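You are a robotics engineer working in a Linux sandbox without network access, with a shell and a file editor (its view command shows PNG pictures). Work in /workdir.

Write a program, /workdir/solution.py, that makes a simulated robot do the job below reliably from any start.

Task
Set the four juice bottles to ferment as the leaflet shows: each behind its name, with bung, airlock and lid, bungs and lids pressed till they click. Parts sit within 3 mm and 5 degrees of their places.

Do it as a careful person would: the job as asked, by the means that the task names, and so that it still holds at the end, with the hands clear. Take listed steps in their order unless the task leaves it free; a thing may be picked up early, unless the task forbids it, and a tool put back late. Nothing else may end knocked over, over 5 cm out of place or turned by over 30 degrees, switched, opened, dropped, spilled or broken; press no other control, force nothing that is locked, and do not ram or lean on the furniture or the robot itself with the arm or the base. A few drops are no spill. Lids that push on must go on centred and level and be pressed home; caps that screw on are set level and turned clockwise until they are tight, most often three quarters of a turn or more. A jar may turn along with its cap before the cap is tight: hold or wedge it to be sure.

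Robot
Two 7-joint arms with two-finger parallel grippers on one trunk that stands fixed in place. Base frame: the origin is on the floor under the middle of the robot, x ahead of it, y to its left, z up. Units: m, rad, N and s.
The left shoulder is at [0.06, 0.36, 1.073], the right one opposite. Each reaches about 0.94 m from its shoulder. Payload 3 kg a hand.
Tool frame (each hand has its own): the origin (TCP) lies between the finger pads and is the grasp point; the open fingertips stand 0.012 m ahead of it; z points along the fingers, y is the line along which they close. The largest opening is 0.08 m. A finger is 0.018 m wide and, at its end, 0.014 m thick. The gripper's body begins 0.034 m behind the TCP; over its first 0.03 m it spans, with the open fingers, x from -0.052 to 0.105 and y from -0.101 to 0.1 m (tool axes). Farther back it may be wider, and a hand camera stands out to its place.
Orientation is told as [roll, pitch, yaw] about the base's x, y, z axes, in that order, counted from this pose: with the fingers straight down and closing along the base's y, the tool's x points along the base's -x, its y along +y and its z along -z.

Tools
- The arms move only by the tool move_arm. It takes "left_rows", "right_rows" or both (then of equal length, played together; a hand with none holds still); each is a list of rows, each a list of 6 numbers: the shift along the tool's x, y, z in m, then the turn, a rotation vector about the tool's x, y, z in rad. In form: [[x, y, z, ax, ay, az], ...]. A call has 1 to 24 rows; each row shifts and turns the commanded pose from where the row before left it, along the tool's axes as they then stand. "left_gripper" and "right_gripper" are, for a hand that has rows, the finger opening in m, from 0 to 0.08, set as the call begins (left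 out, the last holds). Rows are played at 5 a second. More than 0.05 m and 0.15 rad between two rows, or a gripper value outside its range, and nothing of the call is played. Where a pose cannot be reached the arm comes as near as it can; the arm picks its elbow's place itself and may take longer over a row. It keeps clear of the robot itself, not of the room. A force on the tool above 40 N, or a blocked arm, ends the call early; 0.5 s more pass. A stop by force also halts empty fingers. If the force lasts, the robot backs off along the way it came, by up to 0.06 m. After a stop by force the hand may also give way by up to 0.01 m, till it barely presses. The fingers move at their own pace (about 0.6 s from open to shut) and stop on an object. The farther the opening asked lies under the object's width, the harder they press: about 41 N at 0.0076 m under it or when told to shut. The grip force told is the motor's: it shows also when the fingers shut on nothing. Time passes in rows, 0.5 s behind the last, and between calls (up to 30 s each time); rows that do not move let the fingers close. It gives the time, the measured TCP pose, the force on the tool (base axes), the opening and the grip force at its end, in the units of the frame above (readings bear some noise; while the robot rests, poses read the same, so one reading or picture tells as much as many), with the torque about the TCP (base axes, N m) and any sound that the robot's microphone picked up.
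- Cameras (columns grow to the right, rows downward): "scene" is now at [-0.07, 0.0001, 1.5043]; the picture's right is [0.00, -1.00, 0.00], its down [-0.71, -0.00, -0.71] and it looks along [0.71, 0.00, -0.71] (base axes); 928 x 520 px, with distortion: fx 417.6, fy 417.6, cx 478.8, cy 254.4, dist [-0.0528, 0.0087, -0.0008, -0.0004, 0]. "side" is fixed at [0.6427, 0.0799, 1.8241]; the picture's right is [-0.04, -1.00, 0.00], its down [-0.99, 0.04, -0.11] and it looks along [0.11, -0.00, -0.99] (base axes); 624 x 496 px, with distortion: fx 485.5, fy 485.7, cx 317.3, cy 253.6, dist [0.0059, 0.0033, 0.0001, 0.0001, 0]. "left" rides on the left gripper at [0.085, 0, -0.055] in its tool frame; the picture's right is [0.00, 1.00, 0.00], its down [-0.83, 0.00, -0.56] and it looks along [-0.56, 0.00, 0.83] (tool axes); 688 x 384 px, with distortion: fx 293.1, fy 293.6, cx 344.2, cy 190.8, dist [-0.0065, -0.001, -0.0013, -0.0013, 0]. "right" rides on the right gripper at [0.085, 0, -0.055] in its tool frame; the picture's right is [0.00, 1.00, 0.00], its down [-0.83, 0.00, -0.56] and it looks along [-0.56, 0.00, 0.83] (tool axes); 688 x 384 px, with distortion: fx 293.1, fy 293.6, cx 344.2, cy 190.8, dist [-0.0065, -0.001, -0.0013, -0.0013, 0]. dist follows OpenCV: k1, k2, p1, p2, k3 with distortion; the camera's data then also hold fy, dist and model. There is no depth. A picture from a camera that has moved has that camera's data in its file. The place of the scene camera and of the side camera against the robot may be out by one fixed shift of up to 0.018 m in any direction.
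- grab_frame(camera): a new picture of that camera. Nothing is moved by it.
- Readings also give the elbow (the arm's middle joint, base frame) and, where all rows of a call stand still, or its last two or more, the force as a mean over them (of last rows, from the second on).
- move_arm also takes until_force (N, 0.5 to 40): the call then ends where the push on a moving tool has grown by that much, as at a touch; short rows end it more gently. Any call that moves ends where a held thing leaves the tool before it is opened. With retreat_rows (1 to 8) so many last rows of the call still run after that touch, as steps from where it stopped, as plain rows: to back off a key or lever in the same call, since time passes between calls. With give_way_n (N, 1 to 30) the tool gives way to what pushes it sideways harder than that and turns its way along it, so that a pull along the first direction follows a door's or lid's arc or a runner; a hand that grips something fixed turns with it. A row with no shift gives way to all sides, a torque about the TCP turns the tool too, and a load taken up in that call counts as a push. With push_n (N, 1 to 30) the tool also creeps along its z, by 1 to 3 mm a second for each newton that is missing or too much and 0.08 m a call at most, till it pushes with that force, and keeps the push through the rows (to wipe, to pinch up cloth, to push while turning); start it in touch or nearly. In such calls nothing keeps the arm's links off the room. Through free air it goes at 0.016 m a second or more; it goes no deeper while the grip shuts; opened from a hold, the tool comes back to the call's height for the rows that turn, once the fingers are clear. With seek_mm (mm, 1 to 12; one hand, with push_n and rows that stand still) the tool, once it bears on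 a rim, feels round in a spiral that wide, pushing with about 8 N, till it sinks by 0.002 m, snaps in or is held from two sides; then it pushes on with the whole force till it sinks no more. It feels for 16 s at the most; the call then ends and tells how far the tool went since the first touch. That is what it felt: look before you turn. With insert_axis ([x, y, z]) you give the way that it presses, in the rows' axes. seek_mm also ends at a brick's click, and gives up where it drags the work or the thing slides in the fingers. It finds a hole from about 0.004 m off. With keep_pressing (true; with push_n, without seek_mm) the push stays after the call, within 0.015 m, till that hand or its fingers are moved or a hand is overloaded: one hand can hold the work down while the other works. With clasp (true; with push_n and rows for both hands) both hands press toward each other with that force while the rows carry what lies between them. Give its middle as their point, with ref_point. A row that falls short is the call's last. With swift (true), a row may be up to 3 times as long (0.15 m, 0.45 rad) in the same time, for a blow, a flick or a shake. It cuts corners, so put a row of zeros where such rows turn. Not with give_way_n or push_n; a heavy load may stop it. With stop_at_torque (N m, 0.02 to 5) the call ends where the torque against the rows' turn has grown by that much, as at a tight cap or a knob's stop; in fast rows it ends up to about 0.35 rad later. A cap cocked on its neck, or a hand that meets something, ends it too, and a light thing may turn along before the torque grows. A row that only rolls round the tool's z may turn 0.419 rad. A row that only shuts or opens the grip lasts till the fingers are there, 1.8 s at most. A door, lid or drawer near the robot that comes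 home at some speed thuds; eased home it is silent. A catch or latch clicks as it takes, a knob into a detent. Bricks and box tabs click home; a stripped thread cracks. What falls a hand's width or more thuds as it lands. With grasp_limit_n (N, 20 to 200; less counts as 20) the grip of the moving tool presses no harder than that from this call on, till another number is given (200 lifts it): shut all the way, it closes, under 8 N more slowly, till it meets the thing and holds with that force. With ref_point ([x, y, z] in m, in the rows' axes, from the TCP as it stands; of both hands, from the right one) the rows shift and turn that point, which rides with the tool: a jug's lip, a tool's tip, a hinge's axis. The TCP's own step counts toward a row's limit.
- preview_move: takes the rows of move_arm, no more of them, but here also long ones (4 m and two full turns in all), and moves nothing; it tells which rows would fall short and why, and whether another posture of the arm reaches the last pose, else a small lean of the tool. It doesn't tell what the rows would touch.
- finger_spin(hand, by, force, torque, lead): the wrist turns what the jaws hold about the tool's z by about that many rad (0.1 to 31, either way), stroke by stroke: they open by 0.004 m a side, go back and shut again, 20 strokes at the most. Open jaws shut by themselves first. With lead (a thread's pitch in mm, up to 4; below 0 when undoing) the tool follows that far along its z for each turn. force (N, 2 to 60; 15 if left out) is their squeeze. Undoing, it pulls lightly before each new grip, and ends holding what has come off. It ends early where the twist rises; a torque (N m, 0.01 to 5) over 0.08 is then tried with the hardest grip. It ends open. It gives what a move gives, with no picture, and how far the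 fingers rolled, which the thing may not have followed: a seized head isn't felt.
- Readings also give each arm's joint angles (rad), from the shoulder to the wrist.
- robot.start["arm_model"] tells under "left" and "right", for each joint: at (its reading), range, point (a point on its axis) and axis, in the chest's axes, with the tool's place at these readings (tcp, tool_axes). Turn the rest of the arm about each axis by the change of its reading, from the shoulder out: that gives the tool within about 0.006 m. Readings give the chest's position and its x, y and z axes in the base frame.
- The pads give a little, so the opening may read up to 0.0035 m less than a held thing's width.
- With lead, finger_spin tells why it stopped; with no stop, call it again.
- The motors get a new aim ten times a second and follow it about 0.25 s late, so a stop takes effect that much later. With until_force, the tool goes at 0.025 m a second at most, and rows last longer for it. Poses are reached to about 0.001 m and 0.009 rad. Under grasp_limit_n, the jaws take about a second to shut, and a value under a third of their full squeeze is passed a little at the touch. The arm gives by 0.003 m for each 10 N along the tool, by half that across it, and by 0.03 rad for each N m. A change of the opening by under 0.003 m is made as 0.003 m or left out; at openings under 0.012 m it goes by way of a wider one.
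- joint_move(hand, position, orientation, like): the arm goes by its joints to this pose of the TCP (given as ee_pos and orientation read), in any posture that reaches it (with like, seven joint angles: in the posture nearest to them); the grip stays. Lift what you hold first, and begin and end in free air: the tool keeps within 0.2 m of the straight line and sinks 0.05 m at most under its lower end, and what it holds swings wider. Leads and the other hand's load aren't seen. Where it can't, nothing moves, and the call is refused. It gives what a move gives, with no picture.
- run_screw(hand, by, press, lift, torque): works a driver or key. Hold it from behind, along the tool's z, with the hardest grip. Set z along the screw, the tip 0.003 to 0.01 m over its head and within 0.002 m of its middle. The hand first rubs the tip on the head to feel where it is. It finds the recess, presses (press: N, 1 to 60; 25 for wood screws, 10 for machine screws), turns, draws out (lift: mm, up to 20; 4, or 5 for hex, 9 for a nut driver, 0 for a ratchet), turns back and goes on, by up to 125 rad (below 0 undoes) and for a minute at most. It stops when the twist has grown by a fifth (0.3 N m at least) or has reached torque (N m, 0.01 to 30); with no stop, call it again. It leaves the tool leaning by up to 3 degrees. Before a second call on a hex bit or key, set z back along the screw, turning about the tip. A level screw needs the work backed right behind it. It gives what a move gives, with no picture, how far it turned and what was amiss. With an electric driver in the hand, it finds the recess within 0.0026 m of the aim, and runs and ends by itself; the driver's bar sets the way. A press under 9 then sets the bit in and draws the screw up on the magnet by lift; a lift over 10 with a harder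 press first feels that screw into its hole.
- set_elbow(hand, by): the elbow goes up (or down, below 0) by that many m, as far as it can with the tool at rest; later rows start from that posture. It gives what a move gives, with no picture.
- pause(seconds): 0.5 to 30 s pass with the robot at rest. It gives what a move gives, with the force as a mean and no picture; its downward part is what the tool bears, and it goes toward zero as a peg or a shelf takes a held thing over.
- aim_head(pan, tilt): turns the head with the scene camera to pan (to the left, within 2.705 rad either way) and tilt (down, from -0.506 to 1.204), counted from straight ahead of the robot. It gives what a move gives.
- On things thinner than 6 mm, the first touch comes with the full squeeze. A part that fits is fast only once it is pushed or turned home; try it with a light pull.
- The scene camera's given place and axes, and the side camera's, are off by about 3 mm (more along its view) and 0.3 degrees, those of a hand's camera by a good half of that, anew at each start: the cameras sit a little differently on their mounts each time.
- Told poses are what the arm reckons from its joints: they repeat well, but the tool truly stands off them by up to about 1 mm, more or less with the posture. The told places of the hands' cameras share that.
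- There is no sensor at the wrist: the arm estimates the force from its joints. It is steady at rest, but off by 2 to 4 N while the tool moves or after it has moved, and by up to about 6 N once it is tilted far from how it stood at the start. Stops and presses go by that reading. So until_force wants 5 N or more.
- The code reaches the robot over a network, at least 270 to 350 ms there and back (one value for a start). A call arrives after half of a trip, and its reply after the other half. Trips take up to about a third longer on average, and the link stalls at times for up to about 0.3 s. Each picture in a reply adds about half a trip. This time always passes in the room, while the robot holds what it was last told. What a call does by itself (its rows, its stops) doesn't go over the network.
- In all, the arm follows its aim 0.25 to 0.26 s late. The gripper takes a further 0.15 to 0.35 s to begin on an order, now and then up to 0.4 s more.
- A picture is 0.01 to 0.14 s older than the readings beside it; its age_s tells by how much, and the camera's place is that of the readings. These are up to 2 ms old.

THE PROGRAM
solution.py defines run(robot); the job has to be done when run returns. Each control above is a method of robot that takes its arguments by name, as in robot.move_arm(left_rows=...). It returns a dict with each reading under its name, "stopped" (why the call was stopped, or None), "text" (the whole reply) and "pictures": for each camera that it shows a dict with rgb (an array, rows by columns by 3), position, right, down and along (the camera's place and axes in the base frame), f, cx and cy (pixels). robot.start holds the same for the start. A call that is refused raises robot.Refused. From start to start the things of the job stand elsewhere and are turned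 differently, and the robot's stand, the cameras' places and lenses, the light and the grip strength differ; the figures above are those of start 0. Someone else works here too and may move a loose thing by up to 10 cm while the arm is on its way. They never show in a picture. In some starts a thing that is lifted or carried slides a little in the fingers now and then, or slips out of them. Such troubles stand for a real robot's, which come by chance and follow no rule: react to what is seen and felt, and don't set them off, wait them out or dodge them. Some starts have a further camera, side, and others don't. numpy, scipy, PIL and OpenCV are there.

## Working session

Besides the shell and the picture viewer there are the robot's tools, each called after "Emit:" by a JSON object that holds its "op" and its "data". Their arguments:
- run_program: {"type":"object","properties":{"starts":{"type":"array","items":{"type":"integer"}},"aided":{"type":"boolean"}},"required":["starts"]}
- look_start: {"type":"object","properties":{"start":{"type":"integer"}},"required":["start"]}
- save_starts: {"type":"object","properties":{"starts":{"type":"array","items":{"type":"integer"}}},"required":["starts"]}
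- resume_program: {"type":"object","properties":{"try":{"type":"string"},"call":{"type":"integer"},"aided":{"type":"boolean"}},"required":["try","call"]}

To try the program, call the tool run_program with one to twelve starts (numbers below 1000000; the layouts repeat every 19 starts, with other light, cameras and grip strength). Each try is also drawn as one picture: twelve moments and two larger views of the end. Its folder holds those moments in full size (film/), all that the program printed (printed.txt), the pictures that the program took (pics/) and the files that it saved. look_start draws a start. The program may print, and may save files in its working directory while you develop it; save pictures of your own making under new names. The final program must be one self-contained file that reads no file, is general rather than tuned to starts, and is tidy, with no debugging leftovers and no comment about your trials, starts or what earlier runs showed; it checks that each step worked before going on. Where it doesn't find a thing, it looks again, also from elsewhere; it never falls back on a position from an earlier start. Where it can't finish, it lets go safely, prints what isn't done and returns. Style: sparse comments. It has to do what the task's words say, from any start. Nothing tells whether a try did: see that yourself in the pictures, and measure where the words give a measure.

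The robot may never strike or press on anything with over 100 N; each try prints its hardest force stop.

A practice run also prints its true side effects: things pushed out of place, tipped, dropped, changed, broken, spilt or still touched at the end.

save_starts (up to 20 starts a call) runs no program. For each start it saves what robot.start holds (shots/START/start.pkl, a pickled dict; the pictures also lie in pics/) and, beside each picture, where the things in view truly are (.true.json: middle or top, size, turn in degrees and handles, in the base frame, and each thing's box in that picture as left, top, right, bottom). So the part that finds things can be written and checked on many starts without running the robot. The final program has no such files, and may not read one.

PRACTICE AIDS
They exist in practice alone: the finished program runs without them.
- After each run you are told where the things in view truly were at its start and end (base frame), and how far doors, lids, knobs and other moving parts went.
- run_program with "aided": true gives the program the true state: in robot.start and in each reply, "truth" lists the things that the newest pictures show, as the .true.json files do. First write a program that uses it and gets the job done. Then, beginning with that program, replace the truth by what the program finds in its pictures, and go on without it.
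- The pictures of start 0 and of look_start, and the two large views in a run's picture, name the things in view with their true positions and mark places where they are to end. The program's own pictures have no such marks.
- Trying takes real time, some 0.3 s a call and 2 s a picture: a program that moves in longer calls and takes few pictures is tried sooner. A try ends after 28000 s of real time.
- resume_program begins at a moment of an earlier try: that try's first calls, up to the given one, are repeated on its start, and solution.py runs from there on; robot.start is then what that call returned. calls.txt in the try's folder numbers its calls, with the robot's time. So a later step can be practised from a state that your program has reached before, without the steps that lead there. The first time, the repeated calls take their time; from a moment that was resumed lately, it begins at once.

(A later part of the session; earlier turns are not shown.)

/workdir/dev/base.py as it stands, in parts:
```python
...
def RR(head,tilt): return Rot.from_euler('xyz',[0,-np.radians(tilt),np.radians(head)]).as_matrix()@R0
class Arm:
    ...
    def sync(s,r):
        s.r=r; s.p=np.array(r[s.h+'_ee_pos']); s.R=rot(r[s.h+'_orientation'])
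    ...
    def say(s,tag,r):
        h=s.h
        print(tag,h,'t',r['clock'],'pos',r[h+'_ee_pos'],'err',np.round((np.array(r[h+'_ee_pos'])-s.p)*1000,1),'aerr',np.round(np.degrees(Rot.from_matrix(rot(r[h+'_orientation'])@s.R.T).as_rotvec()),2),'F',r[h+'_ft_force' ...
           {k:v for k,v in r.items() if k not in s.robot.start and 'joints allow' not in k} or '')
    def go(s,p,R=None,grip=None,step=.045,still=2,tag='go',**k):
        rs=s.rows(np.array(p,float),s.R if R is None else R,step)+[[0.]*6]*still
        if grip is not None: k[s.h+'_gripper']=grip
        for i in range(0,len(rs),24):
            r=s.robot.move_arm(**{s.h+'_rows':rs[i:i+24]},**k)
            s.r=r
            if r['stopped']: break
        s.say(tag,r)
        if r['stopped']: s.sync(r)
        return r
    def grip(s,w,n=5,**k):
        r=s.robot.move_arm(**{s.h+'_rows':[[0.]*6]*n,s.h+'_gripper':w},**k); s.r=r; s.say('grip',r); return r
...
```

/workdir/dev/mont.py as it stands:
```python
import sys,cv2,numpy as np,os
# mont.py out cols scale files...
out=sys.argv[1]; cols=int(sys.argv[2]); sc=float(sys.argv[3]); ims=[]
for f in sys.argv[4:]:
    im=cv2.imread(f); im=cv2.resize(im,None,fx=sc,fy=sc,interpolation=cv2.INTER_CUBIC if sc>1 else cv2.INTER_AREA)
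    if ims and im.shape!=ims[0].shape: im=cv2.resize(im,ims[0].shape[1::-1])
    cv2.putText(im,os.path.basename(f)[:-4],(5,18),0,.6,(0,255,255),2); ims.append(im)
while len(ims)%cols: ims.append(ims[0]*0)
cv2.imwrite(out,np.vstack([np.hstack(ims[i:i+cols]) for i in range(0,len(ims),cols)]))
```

View /workdir/dev/a.png

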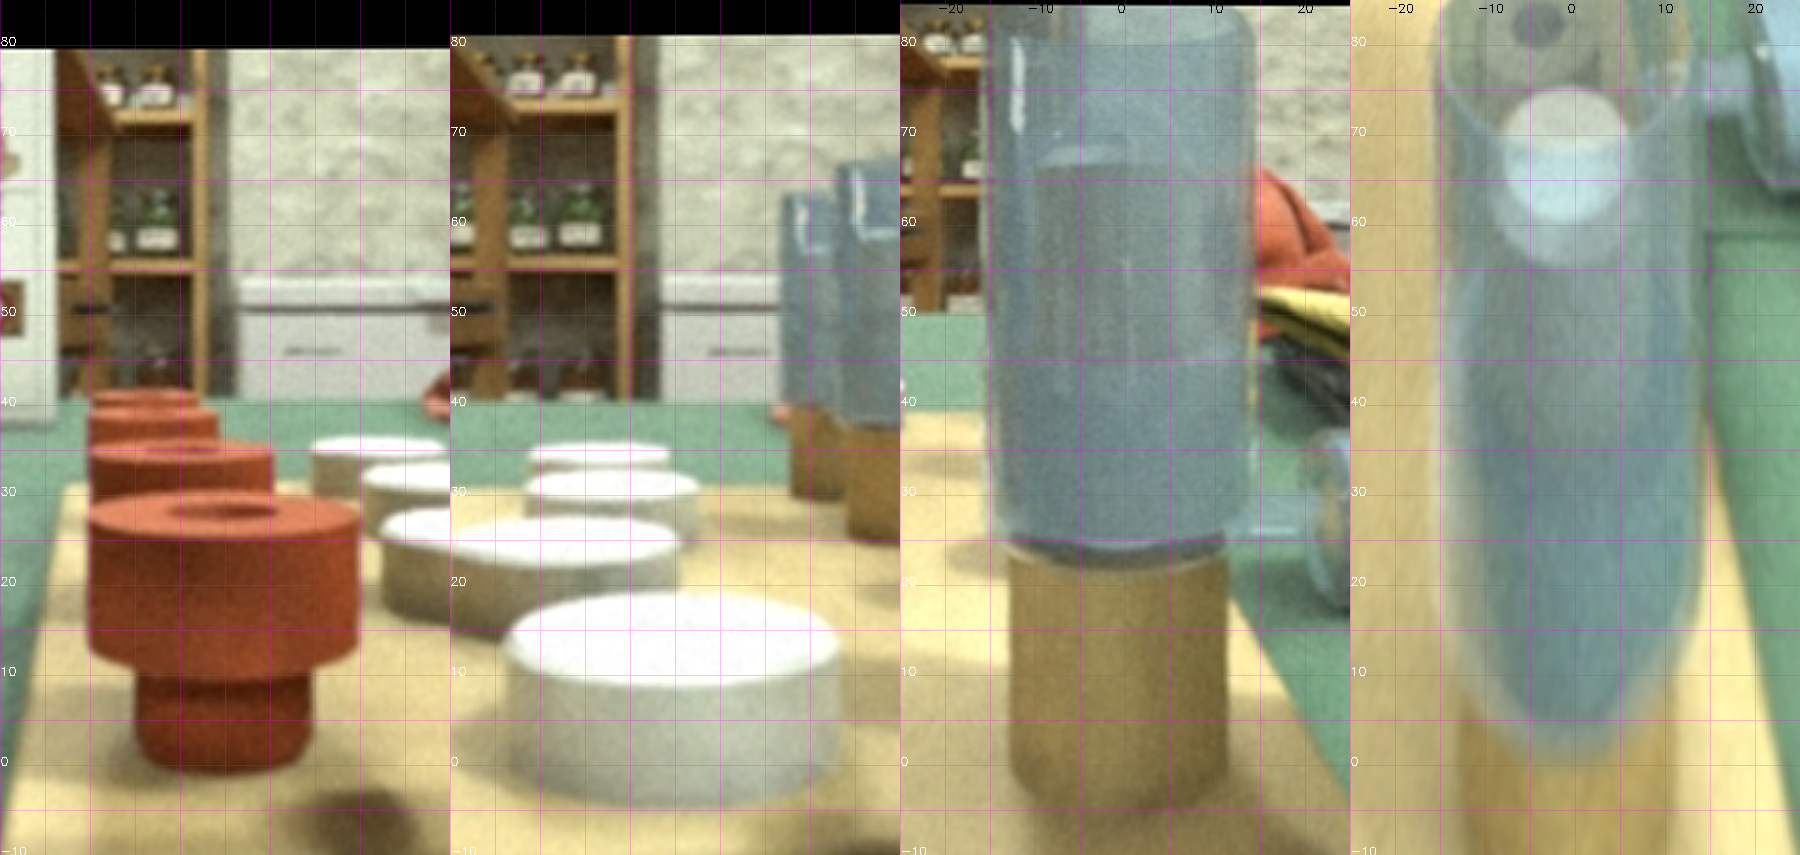

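View /workdir/dev/b.png

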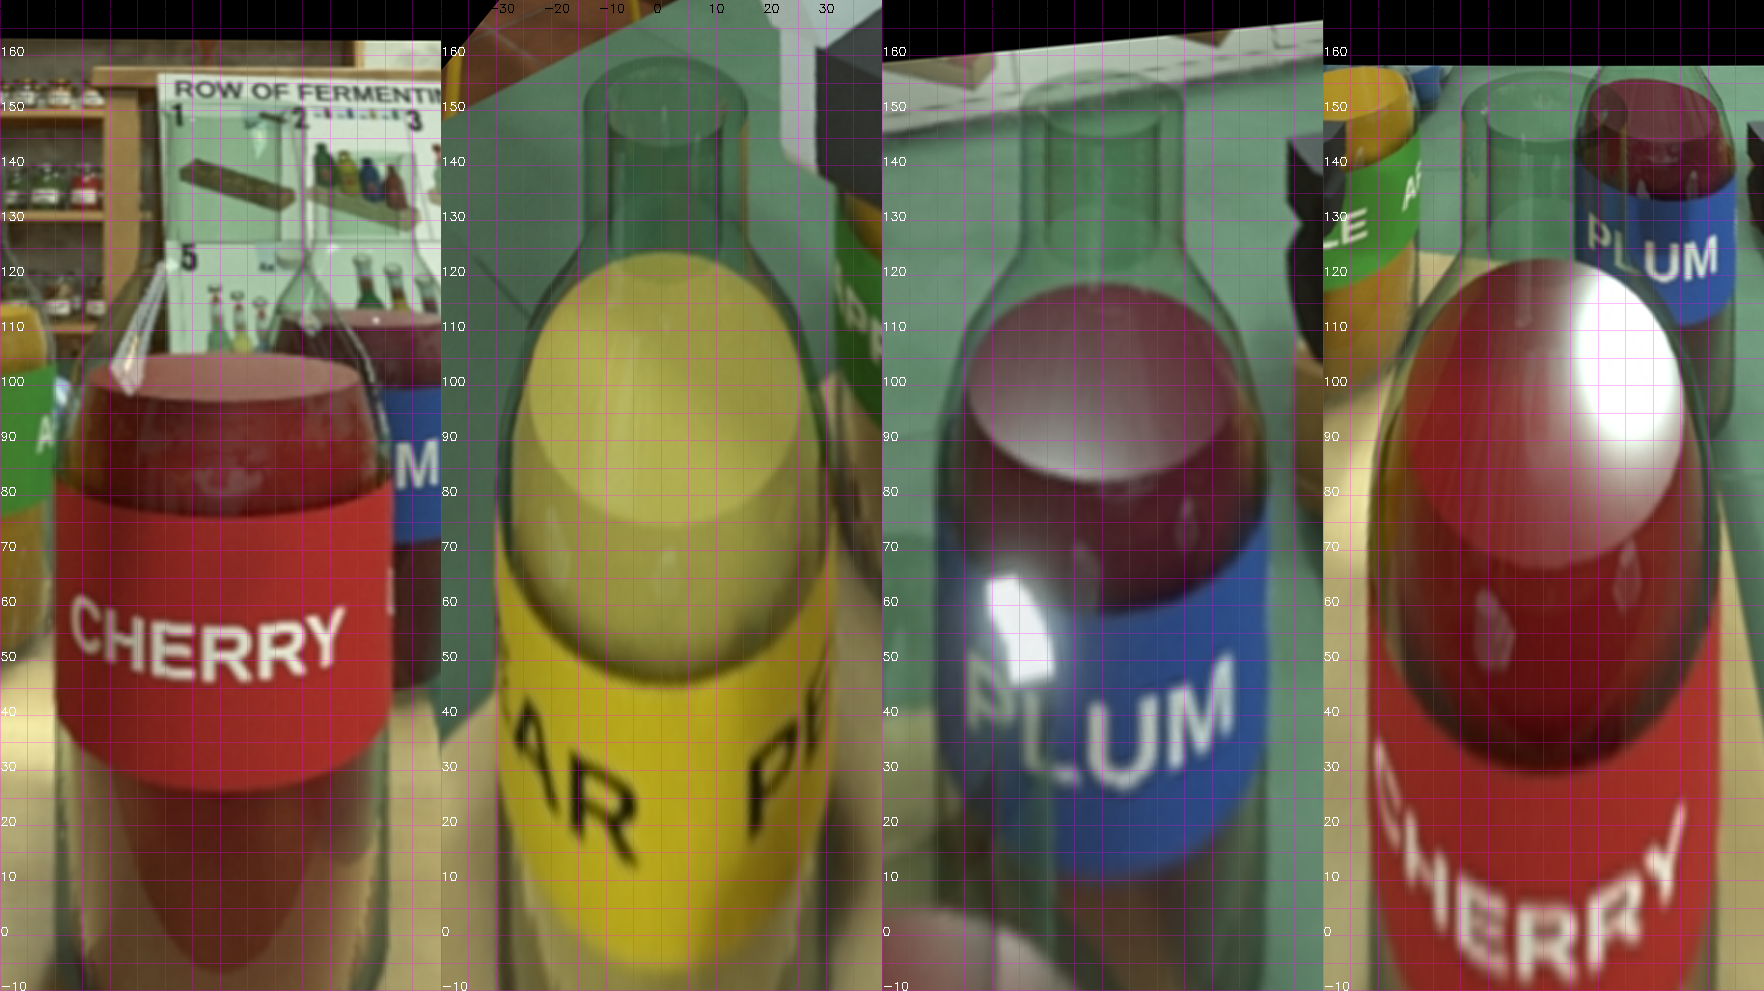

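View /workdir/dev/c.png

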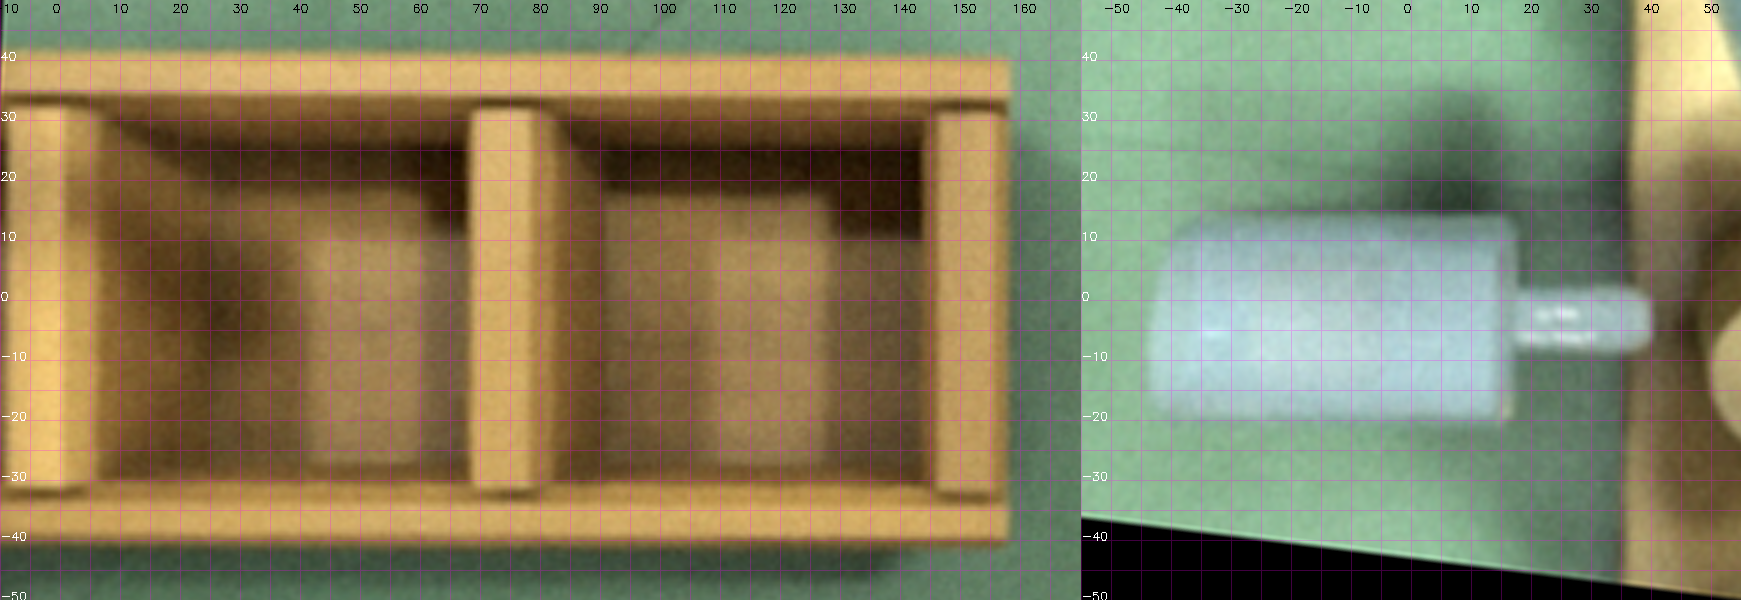

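```bash
cd /workdir; python3 - <<'E'
s=open('dev/base.py').read()
s=s.replace("'q',r[h+'_joint angles'],","'Fm',r.get(h+'_mean force'),'T',r[h+'_torque'],")
s=s.replace("and 'joints allow' not in k}","and 'joints allow' not in k and 'mean force' not in k and k!='truth'}")
s=s.replace("        if r['stopped']: s.sync(r)","        if r['stopped'] or 'out of reach' in r['text']: s.sync(r)")
s+='''
def tr(robot,cam,near,rad=.05):
    r=robot.grab_frame(camera=cam)
    for t in r.get('truth',[]):
        if np.hypot(t['centre'][0]-near[0],t['centre'][1]-near[1])<rad or 'stand' in t['name']: print('   TRUE',t['name'],t['centre'],t['yaw'],t['tilt'],t['foot_top_z'])
'''
open('dev/base.py','w').write(s)
E
cat > dev/e3.py <<'E'
def run(robot):
    L,R=Arm(robot,'left'),Arm(robot,'right')
    R.go([.55,-.35,1.05],RR(0,0))
    c=np.array([.746,.046])+.114*np.array([-.7071,-.7071])
    L.go([.652,.302,.93],RR(0,0),grip=.055)
    L.go([.652,.302,.867]); tr(robot,'left',[.652,.302])
    L.grip(0.0); tr(robot,'left',[.652,.302])
    L.go([.652,.302,.93]); tr(robot,'left',[.652,.302])
    L.go([c[0],c[1],.93]); tr(robot,'left',c)
    L.go([c[0],c[1],.91]); tr(robot,'left',c)
    L.go([c[0],c[1],.86],step=.005,until_force=8,still=0); tr(robot,'left',c)
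    L.grip(.055);tr(robot,'left',c)
    L.go([c[0],c[1],.95]); tr(robot,'left',c)
    L.go([.55,.45,1.05])
    b=[.654,-.162]
    R.go([b[0],b[1],.95],RR(-30,0),grip=.048)
    R.go([b[0],b[1],.80]); tr(robot,'right',b,.02)
    R.go([b[0],b[1],.750]); tr(robot,'right',b,.02)
    R.grip(0.); tr(robot,'right',b,.02)
    R.go([b[0],b[1],.93]); tr(robot,'right',b,.02)
    R.go([c[0],c[1],.93]); tr(robot,'right',c)
    R.go([c[0],c[1],.905]); tr(robot,'right',c)
    for z in np.arange(.902,.879,-.002):
        R.go([c[0],c[1],z],still=3)
        if R.r['stopped']: break
    tr(robot,'right',c)
    R.grip(.048); tr(robot,'right',c)
    R.go([c[0],c[1],.99]); tr(robot,'right',c)
    a=[.667,-.286]
    R.go([a[0],a[1],.99],RR(0,0))
    R.go([a[0],a[1],.83]);tr(robot,'right',a,.02)
    R.go([a[0],a[1],.79]);tr(robot,'right',a,.02)
    R.grip(0.);tr(robot,'right',a,.02)
    R.go([a[0],a[1],.99]);tr(robot,'right',a,.02)
    R.go([c[0],c[1],.99]);tr(robot,'right',c)
    R.go([c[0],c[1],.957]);tr(robot,'right',c)
    for z in np.arange(.953,.923,-.003):
        R.go([c[0],c[1],z],still=3)
        if R.r['stopped']: break
    tr(robot,'right',c)
    R.grip(.048); tr(robot,'right',c)
    R.go([c[0],c[1],1.0]); tr(robot,'right',c)
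    a=[.66,-.224]
    R.go([a[0],a[1],1.0],RR(0,0),grip=.052)
    R.go([a[0],a[1],.80]);tr(robot,'right',a,.02)
    R.go([a[0],a[1],.7415]);tr(robot,'right',a,.02)
    R.grip(0.);tr(robot,'right',a,.02)
    R.go([a[0],a[1],.99]);tr(robot,'right',a,.02)
    R.go([c[0],c[1],.99]);tr(robot,'right',c)
    R.go([c[0],c[1],.967]);tr(robot,'right',c)
    for z in np.arange(.963,.940,-.002):
        R.go([c[0],c[1],z],still=3)
        if R.r['stopped']: break
    tr(robot,'right',c)
    R.grip(.052); tr(robot,'right',c)
    R.go([c[0],c[1],1.02]); tr(robot,'right',c)
E
cat dev/base.py dev/e3.py > solution.py
```

```text
(no output)
```

Emit:
{"op": "run_program", "data": {"starts": [0], "aided": true}}

```text
start 0: the program ran to its end; ended at 153 s after 107 calls; force stops 0; side effects: none; picture: runs/004_start0/film.png
truly, at the start (base frame, m): oak bottle stand middle [0.746, 0.046, 0.742], turned -135.0 degrees; apple juice bottle middle [0.76, 0.385, 0.803], turned -97.0 degrees; clear airlock middle [0.667, -0.286, 0.769], turned -84.0 degrees; pear juice bottle middle [0.664, 0.397, 0.803], turned -97.0 degrees; clear airlock middle [0.738, -0.338, 0.735], turned 7.0 degrees; plum juice bottle middle [0.748, 0.26, 0.803], turned -104.0 degrees; clear airlock middle [0.792, -0.273, 0.769], turned -84.0 degrees; cherry juice bottle middle [0.652, 0.302, 0.803], turned -97.0 degrees; clear airlock middle [0.855, -0.266, 0.769], turned -84.0 degrees; bored bung middle [0.654, -0.162, 0.741], turned -84.0 degrees; white airlock lid middle [0.66, -0.224, 0.735], turned -84.0 degrees; bored bung middle [0.717, -0.156, 0.741], turned -84.0 degrees; white airlock lid middle [0.72, -0.207, 0.735], turned -9.0 degrees; bored bung middle [0.795,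 -0.147, 0.741], turned 37.0 degrees; white airlock lid middle [0.786, -0.211, 0.735], turned -84.0 degrees; bored bung middle [0.859, -0.141, 0.741], turned -61.0 degrees
truly, at the end (base frame, m): oak bottle stand middle [0.746, 0.046, 0.742], turned -135.0 degrees; apple juice bottle middle [0.76, 0.385, 0.803], turned -97.0 degrees; clear airlock middle [0.666, -0.034, 0.911], turned -83.0 degrees; pear juice bottle middle [0.664, 0.397, 0.803], turned -97.0 degrees; clear airlock middle [0.738, -0.338, 0.735], turned 7.0 degrees; plum juice bottle middle [0.748, 0.26, 0.803], turned -104.0 degrees; clear airlock middle [0.792, -0.273, 0.769], turned -84.0 degrees; cherry juice bottle middle [0.666, -0.034, 0.805], turned -97.0 degrees; clear airlock middle [0.855, -0.267, 0.769], turned -84.0 degrees; bored bung middle [0.666, -0.034, 0.881], turned -83.0 degrees; white airlock lid middle [0.666, -0.034, 0.947], turned -84.0 degrees; bored bung middle [0.717, -0.156, 0.741], turned -84.0 degrees; white airlock lid middle [0.72, -0.207, 0.735], turned -9.0 degrees; bored bung middle [0.795, -0.147, 0.741], turned 37.0 degrees; white airlock lid middle [0.786, -0.211, 0.735], turned -84.0 degrees; bored bung middle [0.858, -0.142, 0.741], turned -61.0 degrees
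1.5 Fm [-1.71, 1.38, 6.22] T [-0.06, 0.0, 0.2]   
go right t 138.5 pos [0.6658, -0.0339, 0.9561] err [0.4 0.7 5.1] aerr [-0.   -0.4  -0.11] F [-2.4, 1.1, 8.8] w 0.0357 41.6 Fm [-2.43, 0.84, 8.89] T [-0.06, -0.07, 0.21]   
go right t 140.2 pos [0.6655, -0.0337, 0.9559] err [0.1 0.9 6.9] aerr [ 0.11 -0.52 -0.11] F [-2.1, 0.3, 12.0] w 0.0357 41.0 Fm [-2.15, 0.26, 12.01] T [0.01, -0.13, 0.16]   
go right t 141.8 pos [0.6656, -0.0338, 0.9558] err [0.2 0.8 8.8] aerr [ 0.11 -0.57 -0.11] F [-2.3, 0.6, 15.2] w 0.0357 41.4 Fm [-2.48, 0.47, 15.25] T [0.02, -0.11, 0.16]   
go right t 143.4 pos [0.6661, -0.0338, 0.9556] err [ 0.7  0.8 10.6] aerr [ 0.23 -0.69 -0.11] F [-3.0, 0.6, 17.9] w 0.0357 41.0 Fm [-2.95, 0.51, 17.93] T [0.04, -0.17, 0.16]   
go right t 145.1 pos [0.6657, -0.034, 0.9536] err [ 0.3  0.6 10.6] aerr [ 0.11 -0.57 -0.11] F [-2.7, 0.1, 18.3] w 0.0357 40.5 Fm [-2.94, 0.13, 18.22] T [-0.02, 0.02, 0.16]   {'heard': 'snap, snap'}
go right t 146.7 pos [0.6662, -0.0339, 0.9535] err [ 0.8  0.7 12.5] aerr [ 0.11 -0.69 -0.11] F [-3.6, 0.1, 22.0] w 0.0357 41.2 Fm [-3.64, -0.03, 21.78] T [-0.03, 0.03, 0.15]   
   TRUE oak bottle stand [0.746, 0.046, 0.742] -135.0 0 [0.72, 0.765]
   TRUE clear airlock [0.667, -0.034, 0.911] -83.0 0 [0.872, 0.95]
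   TRUE cherry juice bottle [0.666, -0.034, 0.805] -97.0 0 [0.73, 0.88]
   TRUE bored bung [0.666, -0.034, 0.881] -83.0 0 [0.868, 0.894]
   TRUE white airlock lid [0.667, -0.034, 0.947] -84.0 0 [0.94, 0.953]
grip right t 150.4 pos [0.666, -0.0342, 0.9537] err [ 0.6  0.4 12.7] aerr [ 0.11 -0.69 -0.11] F [-1.8, -0.7, 0.0] w 0.0517 0.0 Fm [-1.87, -0.78, 0.17] T [0.25, -0.15, 0.03]   
   TRUE oak bottle stand [0.746, 0.046, 0.742] -135.0 0 [0.72, 0.765]
   TRUE clear airlock [0.666, -0.034, 0.911] -83.0 0 [0.872, 0.95]
   TRUE cherry juice bottle [0.666, -0.034, 0.805] -97.0 0 [0.73, 0.88]
   TRUE bored bung [0.666, -0.034, 0.881] -83.0 0 [0.868, 0.894]
   TRUE white airlock lid [0.666, -0.034, 0.947] -84.0 0 [0.94, 0.953]
go right t 152.5 pos [0.6646, -0.0345, 1.02] err [-0.8  0.1  0. ] aerr [ 0.11 -0.23 -0.11] F [-1.0, -0.1, 0.4] w 0.0517 0.1 Fm [-1.0, 0.13, 0.3] T [0.05, -0.14, 0.01]   
   TRUE oak bottle stand [0.746, 0.046, 0.742] -135.0 0 [0.72, 0.765]
   TRUE clear airlock [0.666, -0.034, 0.911] -83.0 0 [0.872, 0.95]
   TRUE cherry juice bottle [0.666, -0.034, 0.805] -97.0 0 [0.73, 0.88]
   TRUE bored bung [0.666, -0.034, 0.881] -83.0 0 [0.868, 0.894]
   TRUE white airlock lid [0.666, -0.034, 0.947] -84.0 0 [0.94, 0.953]
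```

```bash
cd /workdir; grep -v "oak bottle" runs/004_start0/printed.txt | sed -e 's/ aerr \[[^]]*\]//; s/ F \[[^]]*\]//; s/ T \[[^]]*\]//; s/juice bottle//' | awk '!(/TRUE/ && seen[$0]++)' | cut -c1-230 | head -100
```

```text
go right t 1.9 pos [0.5495, -0.3502, 1.05] err [-0.5 -0.2  0. ] w 0.08 0.0 Fm [-0.83, 1.22, 0.13]   
go left t 4.2 pos [0.6517, 0.3025, 0.9297] err [-0.3  0.5 -0.3] w 0.055 0.0 Fm [0.99, 0.59, 0.71]   
go left t 5.8 pos [0.6522, 0.3021, 0.8673] err [0.2 0.1 0.3] w 0.055 0.0 Fm [1.49, 0.7, 0.56]   
   TRUE cherry  [0.652, 0.302, 0.803] -97.0 0 [0.728, 0.878]
grip left t 8.5 pos [0.6521, 0.3021, 0.8675] err [0.1 0.1 0.5] w 0.0297 40.9 Fm [0.67, 0.21, 0.73]   
go left t 10.6 pos [0.6515, 0.3028, 0.9299] err [-0.5  0.8 -0.1] w 0.0297 41.1 Fm [-0.57, -0.96, -3.85]   
   TRUE cherry  [0.652, 0.303, 0.866] -97.0 0 [0.791, 0.941]
go left t 13.8 pos [0.6652, -0.0351, 0.9297] err [-0.2 -0.5 -0.3] w 0.0297 41.4 Fm [0.82, -1.51, -3.93]   
   TRUE cherry  [0.665, -0.035, 0.865] -98.0 0 [0.79, 0.94]
go left t 15.8 pos [0.6656, -0.0346, 0.9097] err [ 0.2  0.  -0.3] w 0.0297 41.3 Fm [1.04, -0.82, -3.21]   
   TRUE cherry  [0.665, -0.034, 0.845] -98.0 0 [0.77, 0.92]
go left t 19.4 pos [0.6661, -0.0341, 0.8694] err [0.7 0.5 9.4] w 0.0297 40.9 Fm None STOP stopped in row 11 (left hand): the force on the tool changed by as much as was asked; the commanded pose now lies on the row's line, as far 
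   TRUE cherry  [0.666, -0.034, 0.805] -98.0 0 [0.73, 0.88]
grip left t 22.1 pos [0.6655, -0.0347, 0.8692] err [-0.6 -0.6 -0.2] w 0.0548 0.0 Fm [1.31, -1.13, 1.24]   
   TRUE cherry  [0.666, -0.034, 0.805] -97.0 0 [0.73, 0.88]
go left t 24.2 pos [0.6651, -0.0359, 0.9499] err [-0.3 -1.3 -0.1] w 0.0548 0.2 Fm [0.17, 0.11, 2.76]   
go left t 28.3 pos [0.5494, 0.4493, 1.0512] err [-0.6 -0.7  1.2] w 0.0548 0.2 Fm [0.3, 0.78, 0.58]   
go right t 30.7 pos [0.6535, -0.1614, 0.9493] err [-0.5  0.6 -0.7] w 0.048 0.1 Fm [-0.79, 0.38, 1.58]   
go right t 32.8 pos [0.6538, -0.1621, 0.7996] err [-0.2 -0.1 -0.4] w 0.048 0.0 Fm [-1.01, -0.08, -0.1]   
   TRUE bored bung [0.654, -0.162, 0.741] -84.0 0 [0.728, 0.754]
go right t 34.9 pos [0.6532, -0.1619, 0.7494] err [-0.8  0.1 -0.6] w 0.048 0.1 Fm [-1.07, 0.83, 0.61]   
grip right t 37.6 pos [0.6532, -0.162, 0.7495] err [-0.8  0.  -0.5] w 0.022 41.1 Fm [-1.04, 0.67, 0.96]   
go right t 40.3 pos [0.6531, -0.1619, 0.9298] err [-0.9  0.1 -0.2] w 0.022 41.0 Fm [-0.6, -0.36, 1.49]   
   TRUE bored bung [0.654, -0.162, 0.921] -84.0 0 [0.908, 0.934]
go right t 42.6 pos [0.6648, -0.0342, 0.9296] err [-0.6  0.4 -0.4] w 0.022 41.1 Fm [-0.64, 0.29, 0.01]   
   TRUE bored bung [0.666, -0.035, 0.921] -84.0 0 [0.908, 0.934]
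go right t 44.5 pos [0.6649, -0.0345, 0.9045] err [-0.5  0.1 -0.5] w 0.0283 41.6 Fm [-0.44, 1.52, 1.06]   
   TRUE bored bung [0.666, -0.035, 0.896] -84.0 0 [0.883, 0.91]
go right t 46.6 pos [0.6649, -0.0342, 0.9014] err [-0.5  0.4 -0.6] w 0.0293 40.9 Fm [-0.67, 1.93, 1.21]   
go right t 48.2 pos [0.6651, -0.0344, 0.8995] err [-0.3  0.2 -0.5] w 0.0293 41.2 Fm [-1.2, 2.11, 0.74]   
go right t 49.9 pos [0.6649, -0.0343, 0.8975] err [-0.5  0.3 -0.5] w 0.0293 40.8 Fm [-1.67, 0.7, 1.12]   
go right t 51.5 pos [0.6647, -0.0344, 0.895] err [-0.7  0.2 -1. ] w 0.0293 41.2 Fm [-1.39, 1.6, 0.46]   
go right t 53.1 pos [0.665, -0.0341, 0.8931] err [-0.4  0.5 -0.9] w 0.0293 41.2 Fm [-1.69, 0.93, 2.17]   
go right t 54.7 pos [0.665, -0.0343, 0.8921] err [-0.4  0.3  0.1] w 0.0293 41.1 Fm [-0.48, 1.67, 3.34]   
go right t 56.4 pos [0.665, -0.0343, 0.8921] err [-0.4  0.3  2.1] w 0.0293 41.1 Fm [-1.51, 1.14, 7.03]   
go right t 58.0 pos [0.6651, -0.0343, 0.8921] err [-0.3  0.3  4.1] w 0.0293 41.0 Fm [-2.32, 0.73, 9.35]   
go right t 59.6 pos [0.6651, -0.0342, 0.8921] err [-0.3  0.4  6.1] w 0.0293 41.1 Fm [-3.58, 0.08, 12.87]   
go right t 61.3 pos [0.6652, -0.0342, 0.892] err [-0.2  0.4  8. ] w 0.0293 41.6 Fm [-4.77, -0.55, 16.48]   
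go right t 62.9 pos [0.6654, -0.0341, 0.8921] err [ 0.   0.5 10.1] w 0.0293 41.1 Fm [-5.57, -1.02, 19.97]   
go right t 64.5 pos [0.6652, -0.0342, 0.892] err [-0.2  0.4 12. ] w 0.0293 40.7 Fm [-6.73, -0.79, 23.33]   
   TRUE bored bung [0.666, -0.034, 0.884] -84.0 0 [0.871, 0.897]
grip right t 68.2 pos [0.6658, -0.034, 0.8922] err [ 0.4  0.6 12.2] w 0.0483 0.0 Fm [-0.96, 0.63, 0.05]   
   TRUE bored bung [0.665, -0.034, 0.882] -84.0 0 [0.869, 0.895]
go right t 70.6 pos [0.6646, -0.0344, 0.9898] err [-0.8  0.2 -0.2] w 0.0483 0.1 Fm [-1.49, -0.22, 0.59]   
go right t 73.5 pos [0.6664, -0.2862, 0.99] err [-0.6 -0.2  0. ] w 0.0483 0.1 Fm [-0.1, 0.39, 0.88]   
go right t 75.5 pos [0.6663, -0.2862, 0.8295] err [-0.7 -0.2 -0.5] w 0.0483 0.0 Fm [-1.1, 0.9, 0.63]   
   TRUE clear airlock [0.667, -0.286, 0.769] -84.0 0 [0.73, 0.808]
go right t 77.4 pos [0.6665, -0.2855, 0.7896] err [-0.5  0.5 -0.4] w 0.0483 0.1 Fm [-1.28, 0.47, 0.15]   
grip right t 80.1 pos [0.6665, -0.2855, 0.7896] err [-0.5  0.5 -0.4] w 0.0297 41.4 Fm [-1.42, -0.06, 0.76]   
go right t 82.8 pos [0.6664, -0.2862, 0.9898] err [-0.6 -0.2 -0.2] w 0.0297 41.0 Fm [-1.32, 0.57, 2.15]   
   TRUE clear airlock [0.666, -0.286, 0.969] -84.0 0 [0.93, 1.008]
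go right t 85.7 pos [0.665, -0.0343, 0.9894] err [-0.4  0.3 -0.6] w 0.0297 41.2 Fm [-0.77, 1.4, 0.03]   
   TRUE clear airlock [0.665, -0.034, 0.969] -84.0 0 [0.93, 1.008]
go right t 87.6 pos [0.6651, -0.0346, 0.9567] err [-0.3  0.  -0.3] w 0.0297 41.2 Fm [-0.63, 0.52, 0.08]   
   TRUE clear airlock [0.665, -0.034, 0.936] -84.0 0 [0.897, 0.975]
go right t 89.8 pos [0.6649, -0.0346, 0.9528] err [-0.5  0.  -0.2] w 0.0297 41.6 Fm [-2.06, -0.04, 0.14]   
go right t 91.4 pos [0.6649, -0.0345, 0.9499] err [-0.5  0.1 -0.1] w 0.0297 41.2 Fm [-1.71, 0.3, 0.69]   
go right t 93.0 pos [0.6649, -0.0348, 0.9465] err [-0.5 -0.2 -0.5] w 0.0297 40.7 Fm [-0.42, 1.03, -0.05]   
go right t 94.6 pos [0.6651, -0.0345, 0.9436] err [-0.3  0.1 -0.4] w 0.0297 40.9 Fm [-1.13, 0.33, 1.69]   
go right t 96.2 pos [0.6648, -0.0345, 0.9407] err [-0.6  0.1 -0.3] w 0.0297 40.6 Fm [-0.07, 0.49, 2.72]   
go right t 97.8 pos [0.6652, -0.0346, 0.9374] err [-0.2  0.  -0.6] w 0.0297 40.6 Fm [-0.88, 0.25, 2.64]   
go right t 99.4 pos [0.6649, -0.0343, 0.9345] err [-0.5  0.3 -0.5] w 0.0297 41.3 Fm [-0.06, 0.1, 0.7]   
go right t 101.1 pos [0.6653, -0.0343, 0.9328] err [-0.1  0.3  0.8] w 0.0297 40.9 Fm [0.56, -0.95, 3.64]   
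go right t 102.7 pos [0.6651, -0.0341, 0.9328] err [-0.3  0.5  3.8] w 0.0297 41.2 Fm [0.94, -1.09, 7.57]   
go right t 104.3 pos [0.6657, -0.0339, 0.9327] err [0.3 0.7 6.7] w 0.0297 40.7 Fm [-1.21, -0.97, 12.66]   
   TRUE clear airlock [0.666, -0.034, 0.912] -84.0 0 [0.873, 0.951]
   TRUE bored bung [0.666, -0.034, 0.882] -83.0 0 [0.869, 0.895]
grip right t 107.5 pos [0.6656, -0.0339, 0.9328] err [0.2 0.7 6.8] w 0.0478 0.0 Fm [0.01, -1.32, 0.65]   
go right t 109.6 pos [0.6642, -0.0346, 0.9997] err [-1.2  0.  -0.3] w 0.0478 0.0 Fm [-1.13, 0.06, 1.06]   
go right t 112.3 pos [0.6594, -0.2241, 0.9997] err [-0.6 -0.1 -0.3] w 0.0517 0.1 Fm [-1.03, 0.07, -0.04]   
go right t 114.5 pos [0.6592, -0.2242, 0.7997] err [-0.8 -0.2 -0.3] w 0.0517 0.2 Fm [-0.51, 1.03, 0.08]   
   TRUE white airlock lid [0.66, -0.224, 0.735] -84.0 0 [0.728, 0.741]
go right t 116.6 pos [0.6593, -0.2241, 0.7416] err [-0.7 -0.1  0.1] w 0.0517 0.2 Fm [-0.22, -0.02, 0.75]   
grip right t 119.3 pos [0.6593, -0.2241, 0.7417] err [-0.7 -0.1  0.2] w 0.0357 40.9 Fm [-0.48, -0.22, 0.91]   
go right t 122.2 pos [0.659, -0.224, 0.9901] err [-1.   0.   0.1] w 0.0357 41.0 Fm [-0.55, -0.08, 0.4]   
   TRUE white airlock lid [0.66, -0.224, 0.983] -84.0 0 [0.976, 0.989]
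go right t 124.8 pos [0.664, -0.0345, 0.9893] err [-1.4  0.1 -0.7] w 0.0357 41.1 Fm [-1.6, 0.81, 0.66]   
   TRUE white airlock lid [0.665, -0.034, 0.983] -84.0 0 [0.976, 0.989]
go right t 126.7 pos [0.6645, -0.035, 0.9664] err [-0.9 -0.4 -0.6] w 0.0357 40.9 Fm [-1.62, 0.47, 0.94]   
   TRUE white airlock lid [0.665, -0.034, 0.959] -84.0 0 [0.953, 0.966]
go right t 128.8 pos [0.6647, -0.0348, 0.9626] err [-0.7 -0.2 -0.4] w 0.0357 40.9 Fm [-1.57, 1.91, 1.59]   
go right t 130.5 pos [0.6645, -0.0345, 0.9606] err [-0.9  0.1 -0.4] w 0.0357 41.4 Fm [-1.54, 1.42, 0.68]   
go right t 132.1 pos [0.6646, -0.0346, 0.9587] err [-0.8  0.  -0.3] w 0.0357 41.3 Fm [-0.93, 0.89, 1.69]   
go right t 133.7 pos [0.6647, -0.0347, 0.9569] err [-0.7 -0.1 -0.1] w 0.0357 40.3 Fm [-1.39, 1.84, 1.0]   
go right t 135.3 pos [0.6648, -0.0346, 0.9562] err [-0.6  0.   1.2] w 0.0357 41.4 Fm [-1.44, 1.58, 3.87]   
go right t 136.9 pos [0.6651, -0.0344, 0.9561] err [-0.3  0.2  3.1] w 0.0357 41.5 Fm [-1.71, 1.38, 6.22]   
go right t 138.5 pos [0.6658, -0.0339, 0.9561] err [0.4 0.7 5.1] w 0.0357 41.6 Fm [-2.43, 0.84, 8.89]   
go right t 140.2 pos [0.6655, -0.0337, 0.9559] err [0.1 0.9 6.9] w 0.0357 41.0 Fm [-2.15, 0.26, 12.01]   
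go right t 141.8 pos [0.6656, -0.0338, 0.9558] err [0.2 0.8 8.8] w 0.0357 41.4 Fm [-2.48, 0.47, 15.25]   
go right t 143.4 pos [0.6661, -0.0338, 0.9556] err [ 0.7  0.8 10.6] w 0.0357 41.0 Fm [-2.95, 0.51, 17.93]   
go right t 145.1 pos [0.6657, -0.034, 0.9536] err [ 0.3  0.6 10.6] w 0.0357 40.5 Fm [-2.94, 0.13, 18.22]   {'heard': 'snap, snap'}
go right t 146.7 pos [0.6662, -0.0339, 0.9535] err [ 0.8  0.7 12.5] w 0.0357 41.2 Fm [-3.64, -0.03, 21.78]   
   TRUE clear airlock [0.667, -0.034, 0.911] -83.0 0 [0.872, 0.95]
   TRUE bored bung [0.666, -0.034, 0.881] -83.0 0 [0.868, 0.894]
   TRUE white airlock lid [0.667, -0.034, 0.947] -84.0 0 [0.94, 0.953]
grip right t 150.4 pos [0.666, -0.0342, 0.9537] err [ 0.6  0.4 12.7] w 0.0517 0.0 Fm [-1.87, -0.78, 0.17]   
   TRUE clear airlock [0.666, -0.034, 0.911] -83.0 0 [0.872, 0.95]
   TRUE white airlock lid [0.666, -0.034, 0.947] -84.0 0 [0.94, 0.953]
go right t 152.5 pos [0.6646, -0.0345, 1.02] err [-0.8  0.1  0. ] w 0.0517 0.1 Fm [-1.0, 0.13, 0.3]   
```

```bash
cd /workdir; grep -o "stopped in row.*" runs/004_start0/printed.txt | cut -c1-500; f=($(ls runs/004_start0/pics/*.png | grep -v 000_)); echo ${#f[@]}; python3 dev/mont.py dev/a.png 3 0.9 ${f[2]} ${f[4]} ${f[5]} ${f[8]} ${f[9]} ${f[10]} ${f[12]} ${f[13]} ${f[14]} ${f[16]} ${f[18]} ${f[21]} ${f[22]} ${f[23]} ${f[25]} ${f[27]} ${f[31]} ${f[34]}
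```

```text
stopped in row 11 (left hand): the force on the tool changed by as much as was asked; the commanded pose now lies on the row's line, as far along as the tool got {'stopped in row 11 (left hand)': "the force on the tool changed by as much as was asked; the commanded pose now lies on the row's line, as far along as the tool got"}
35
```

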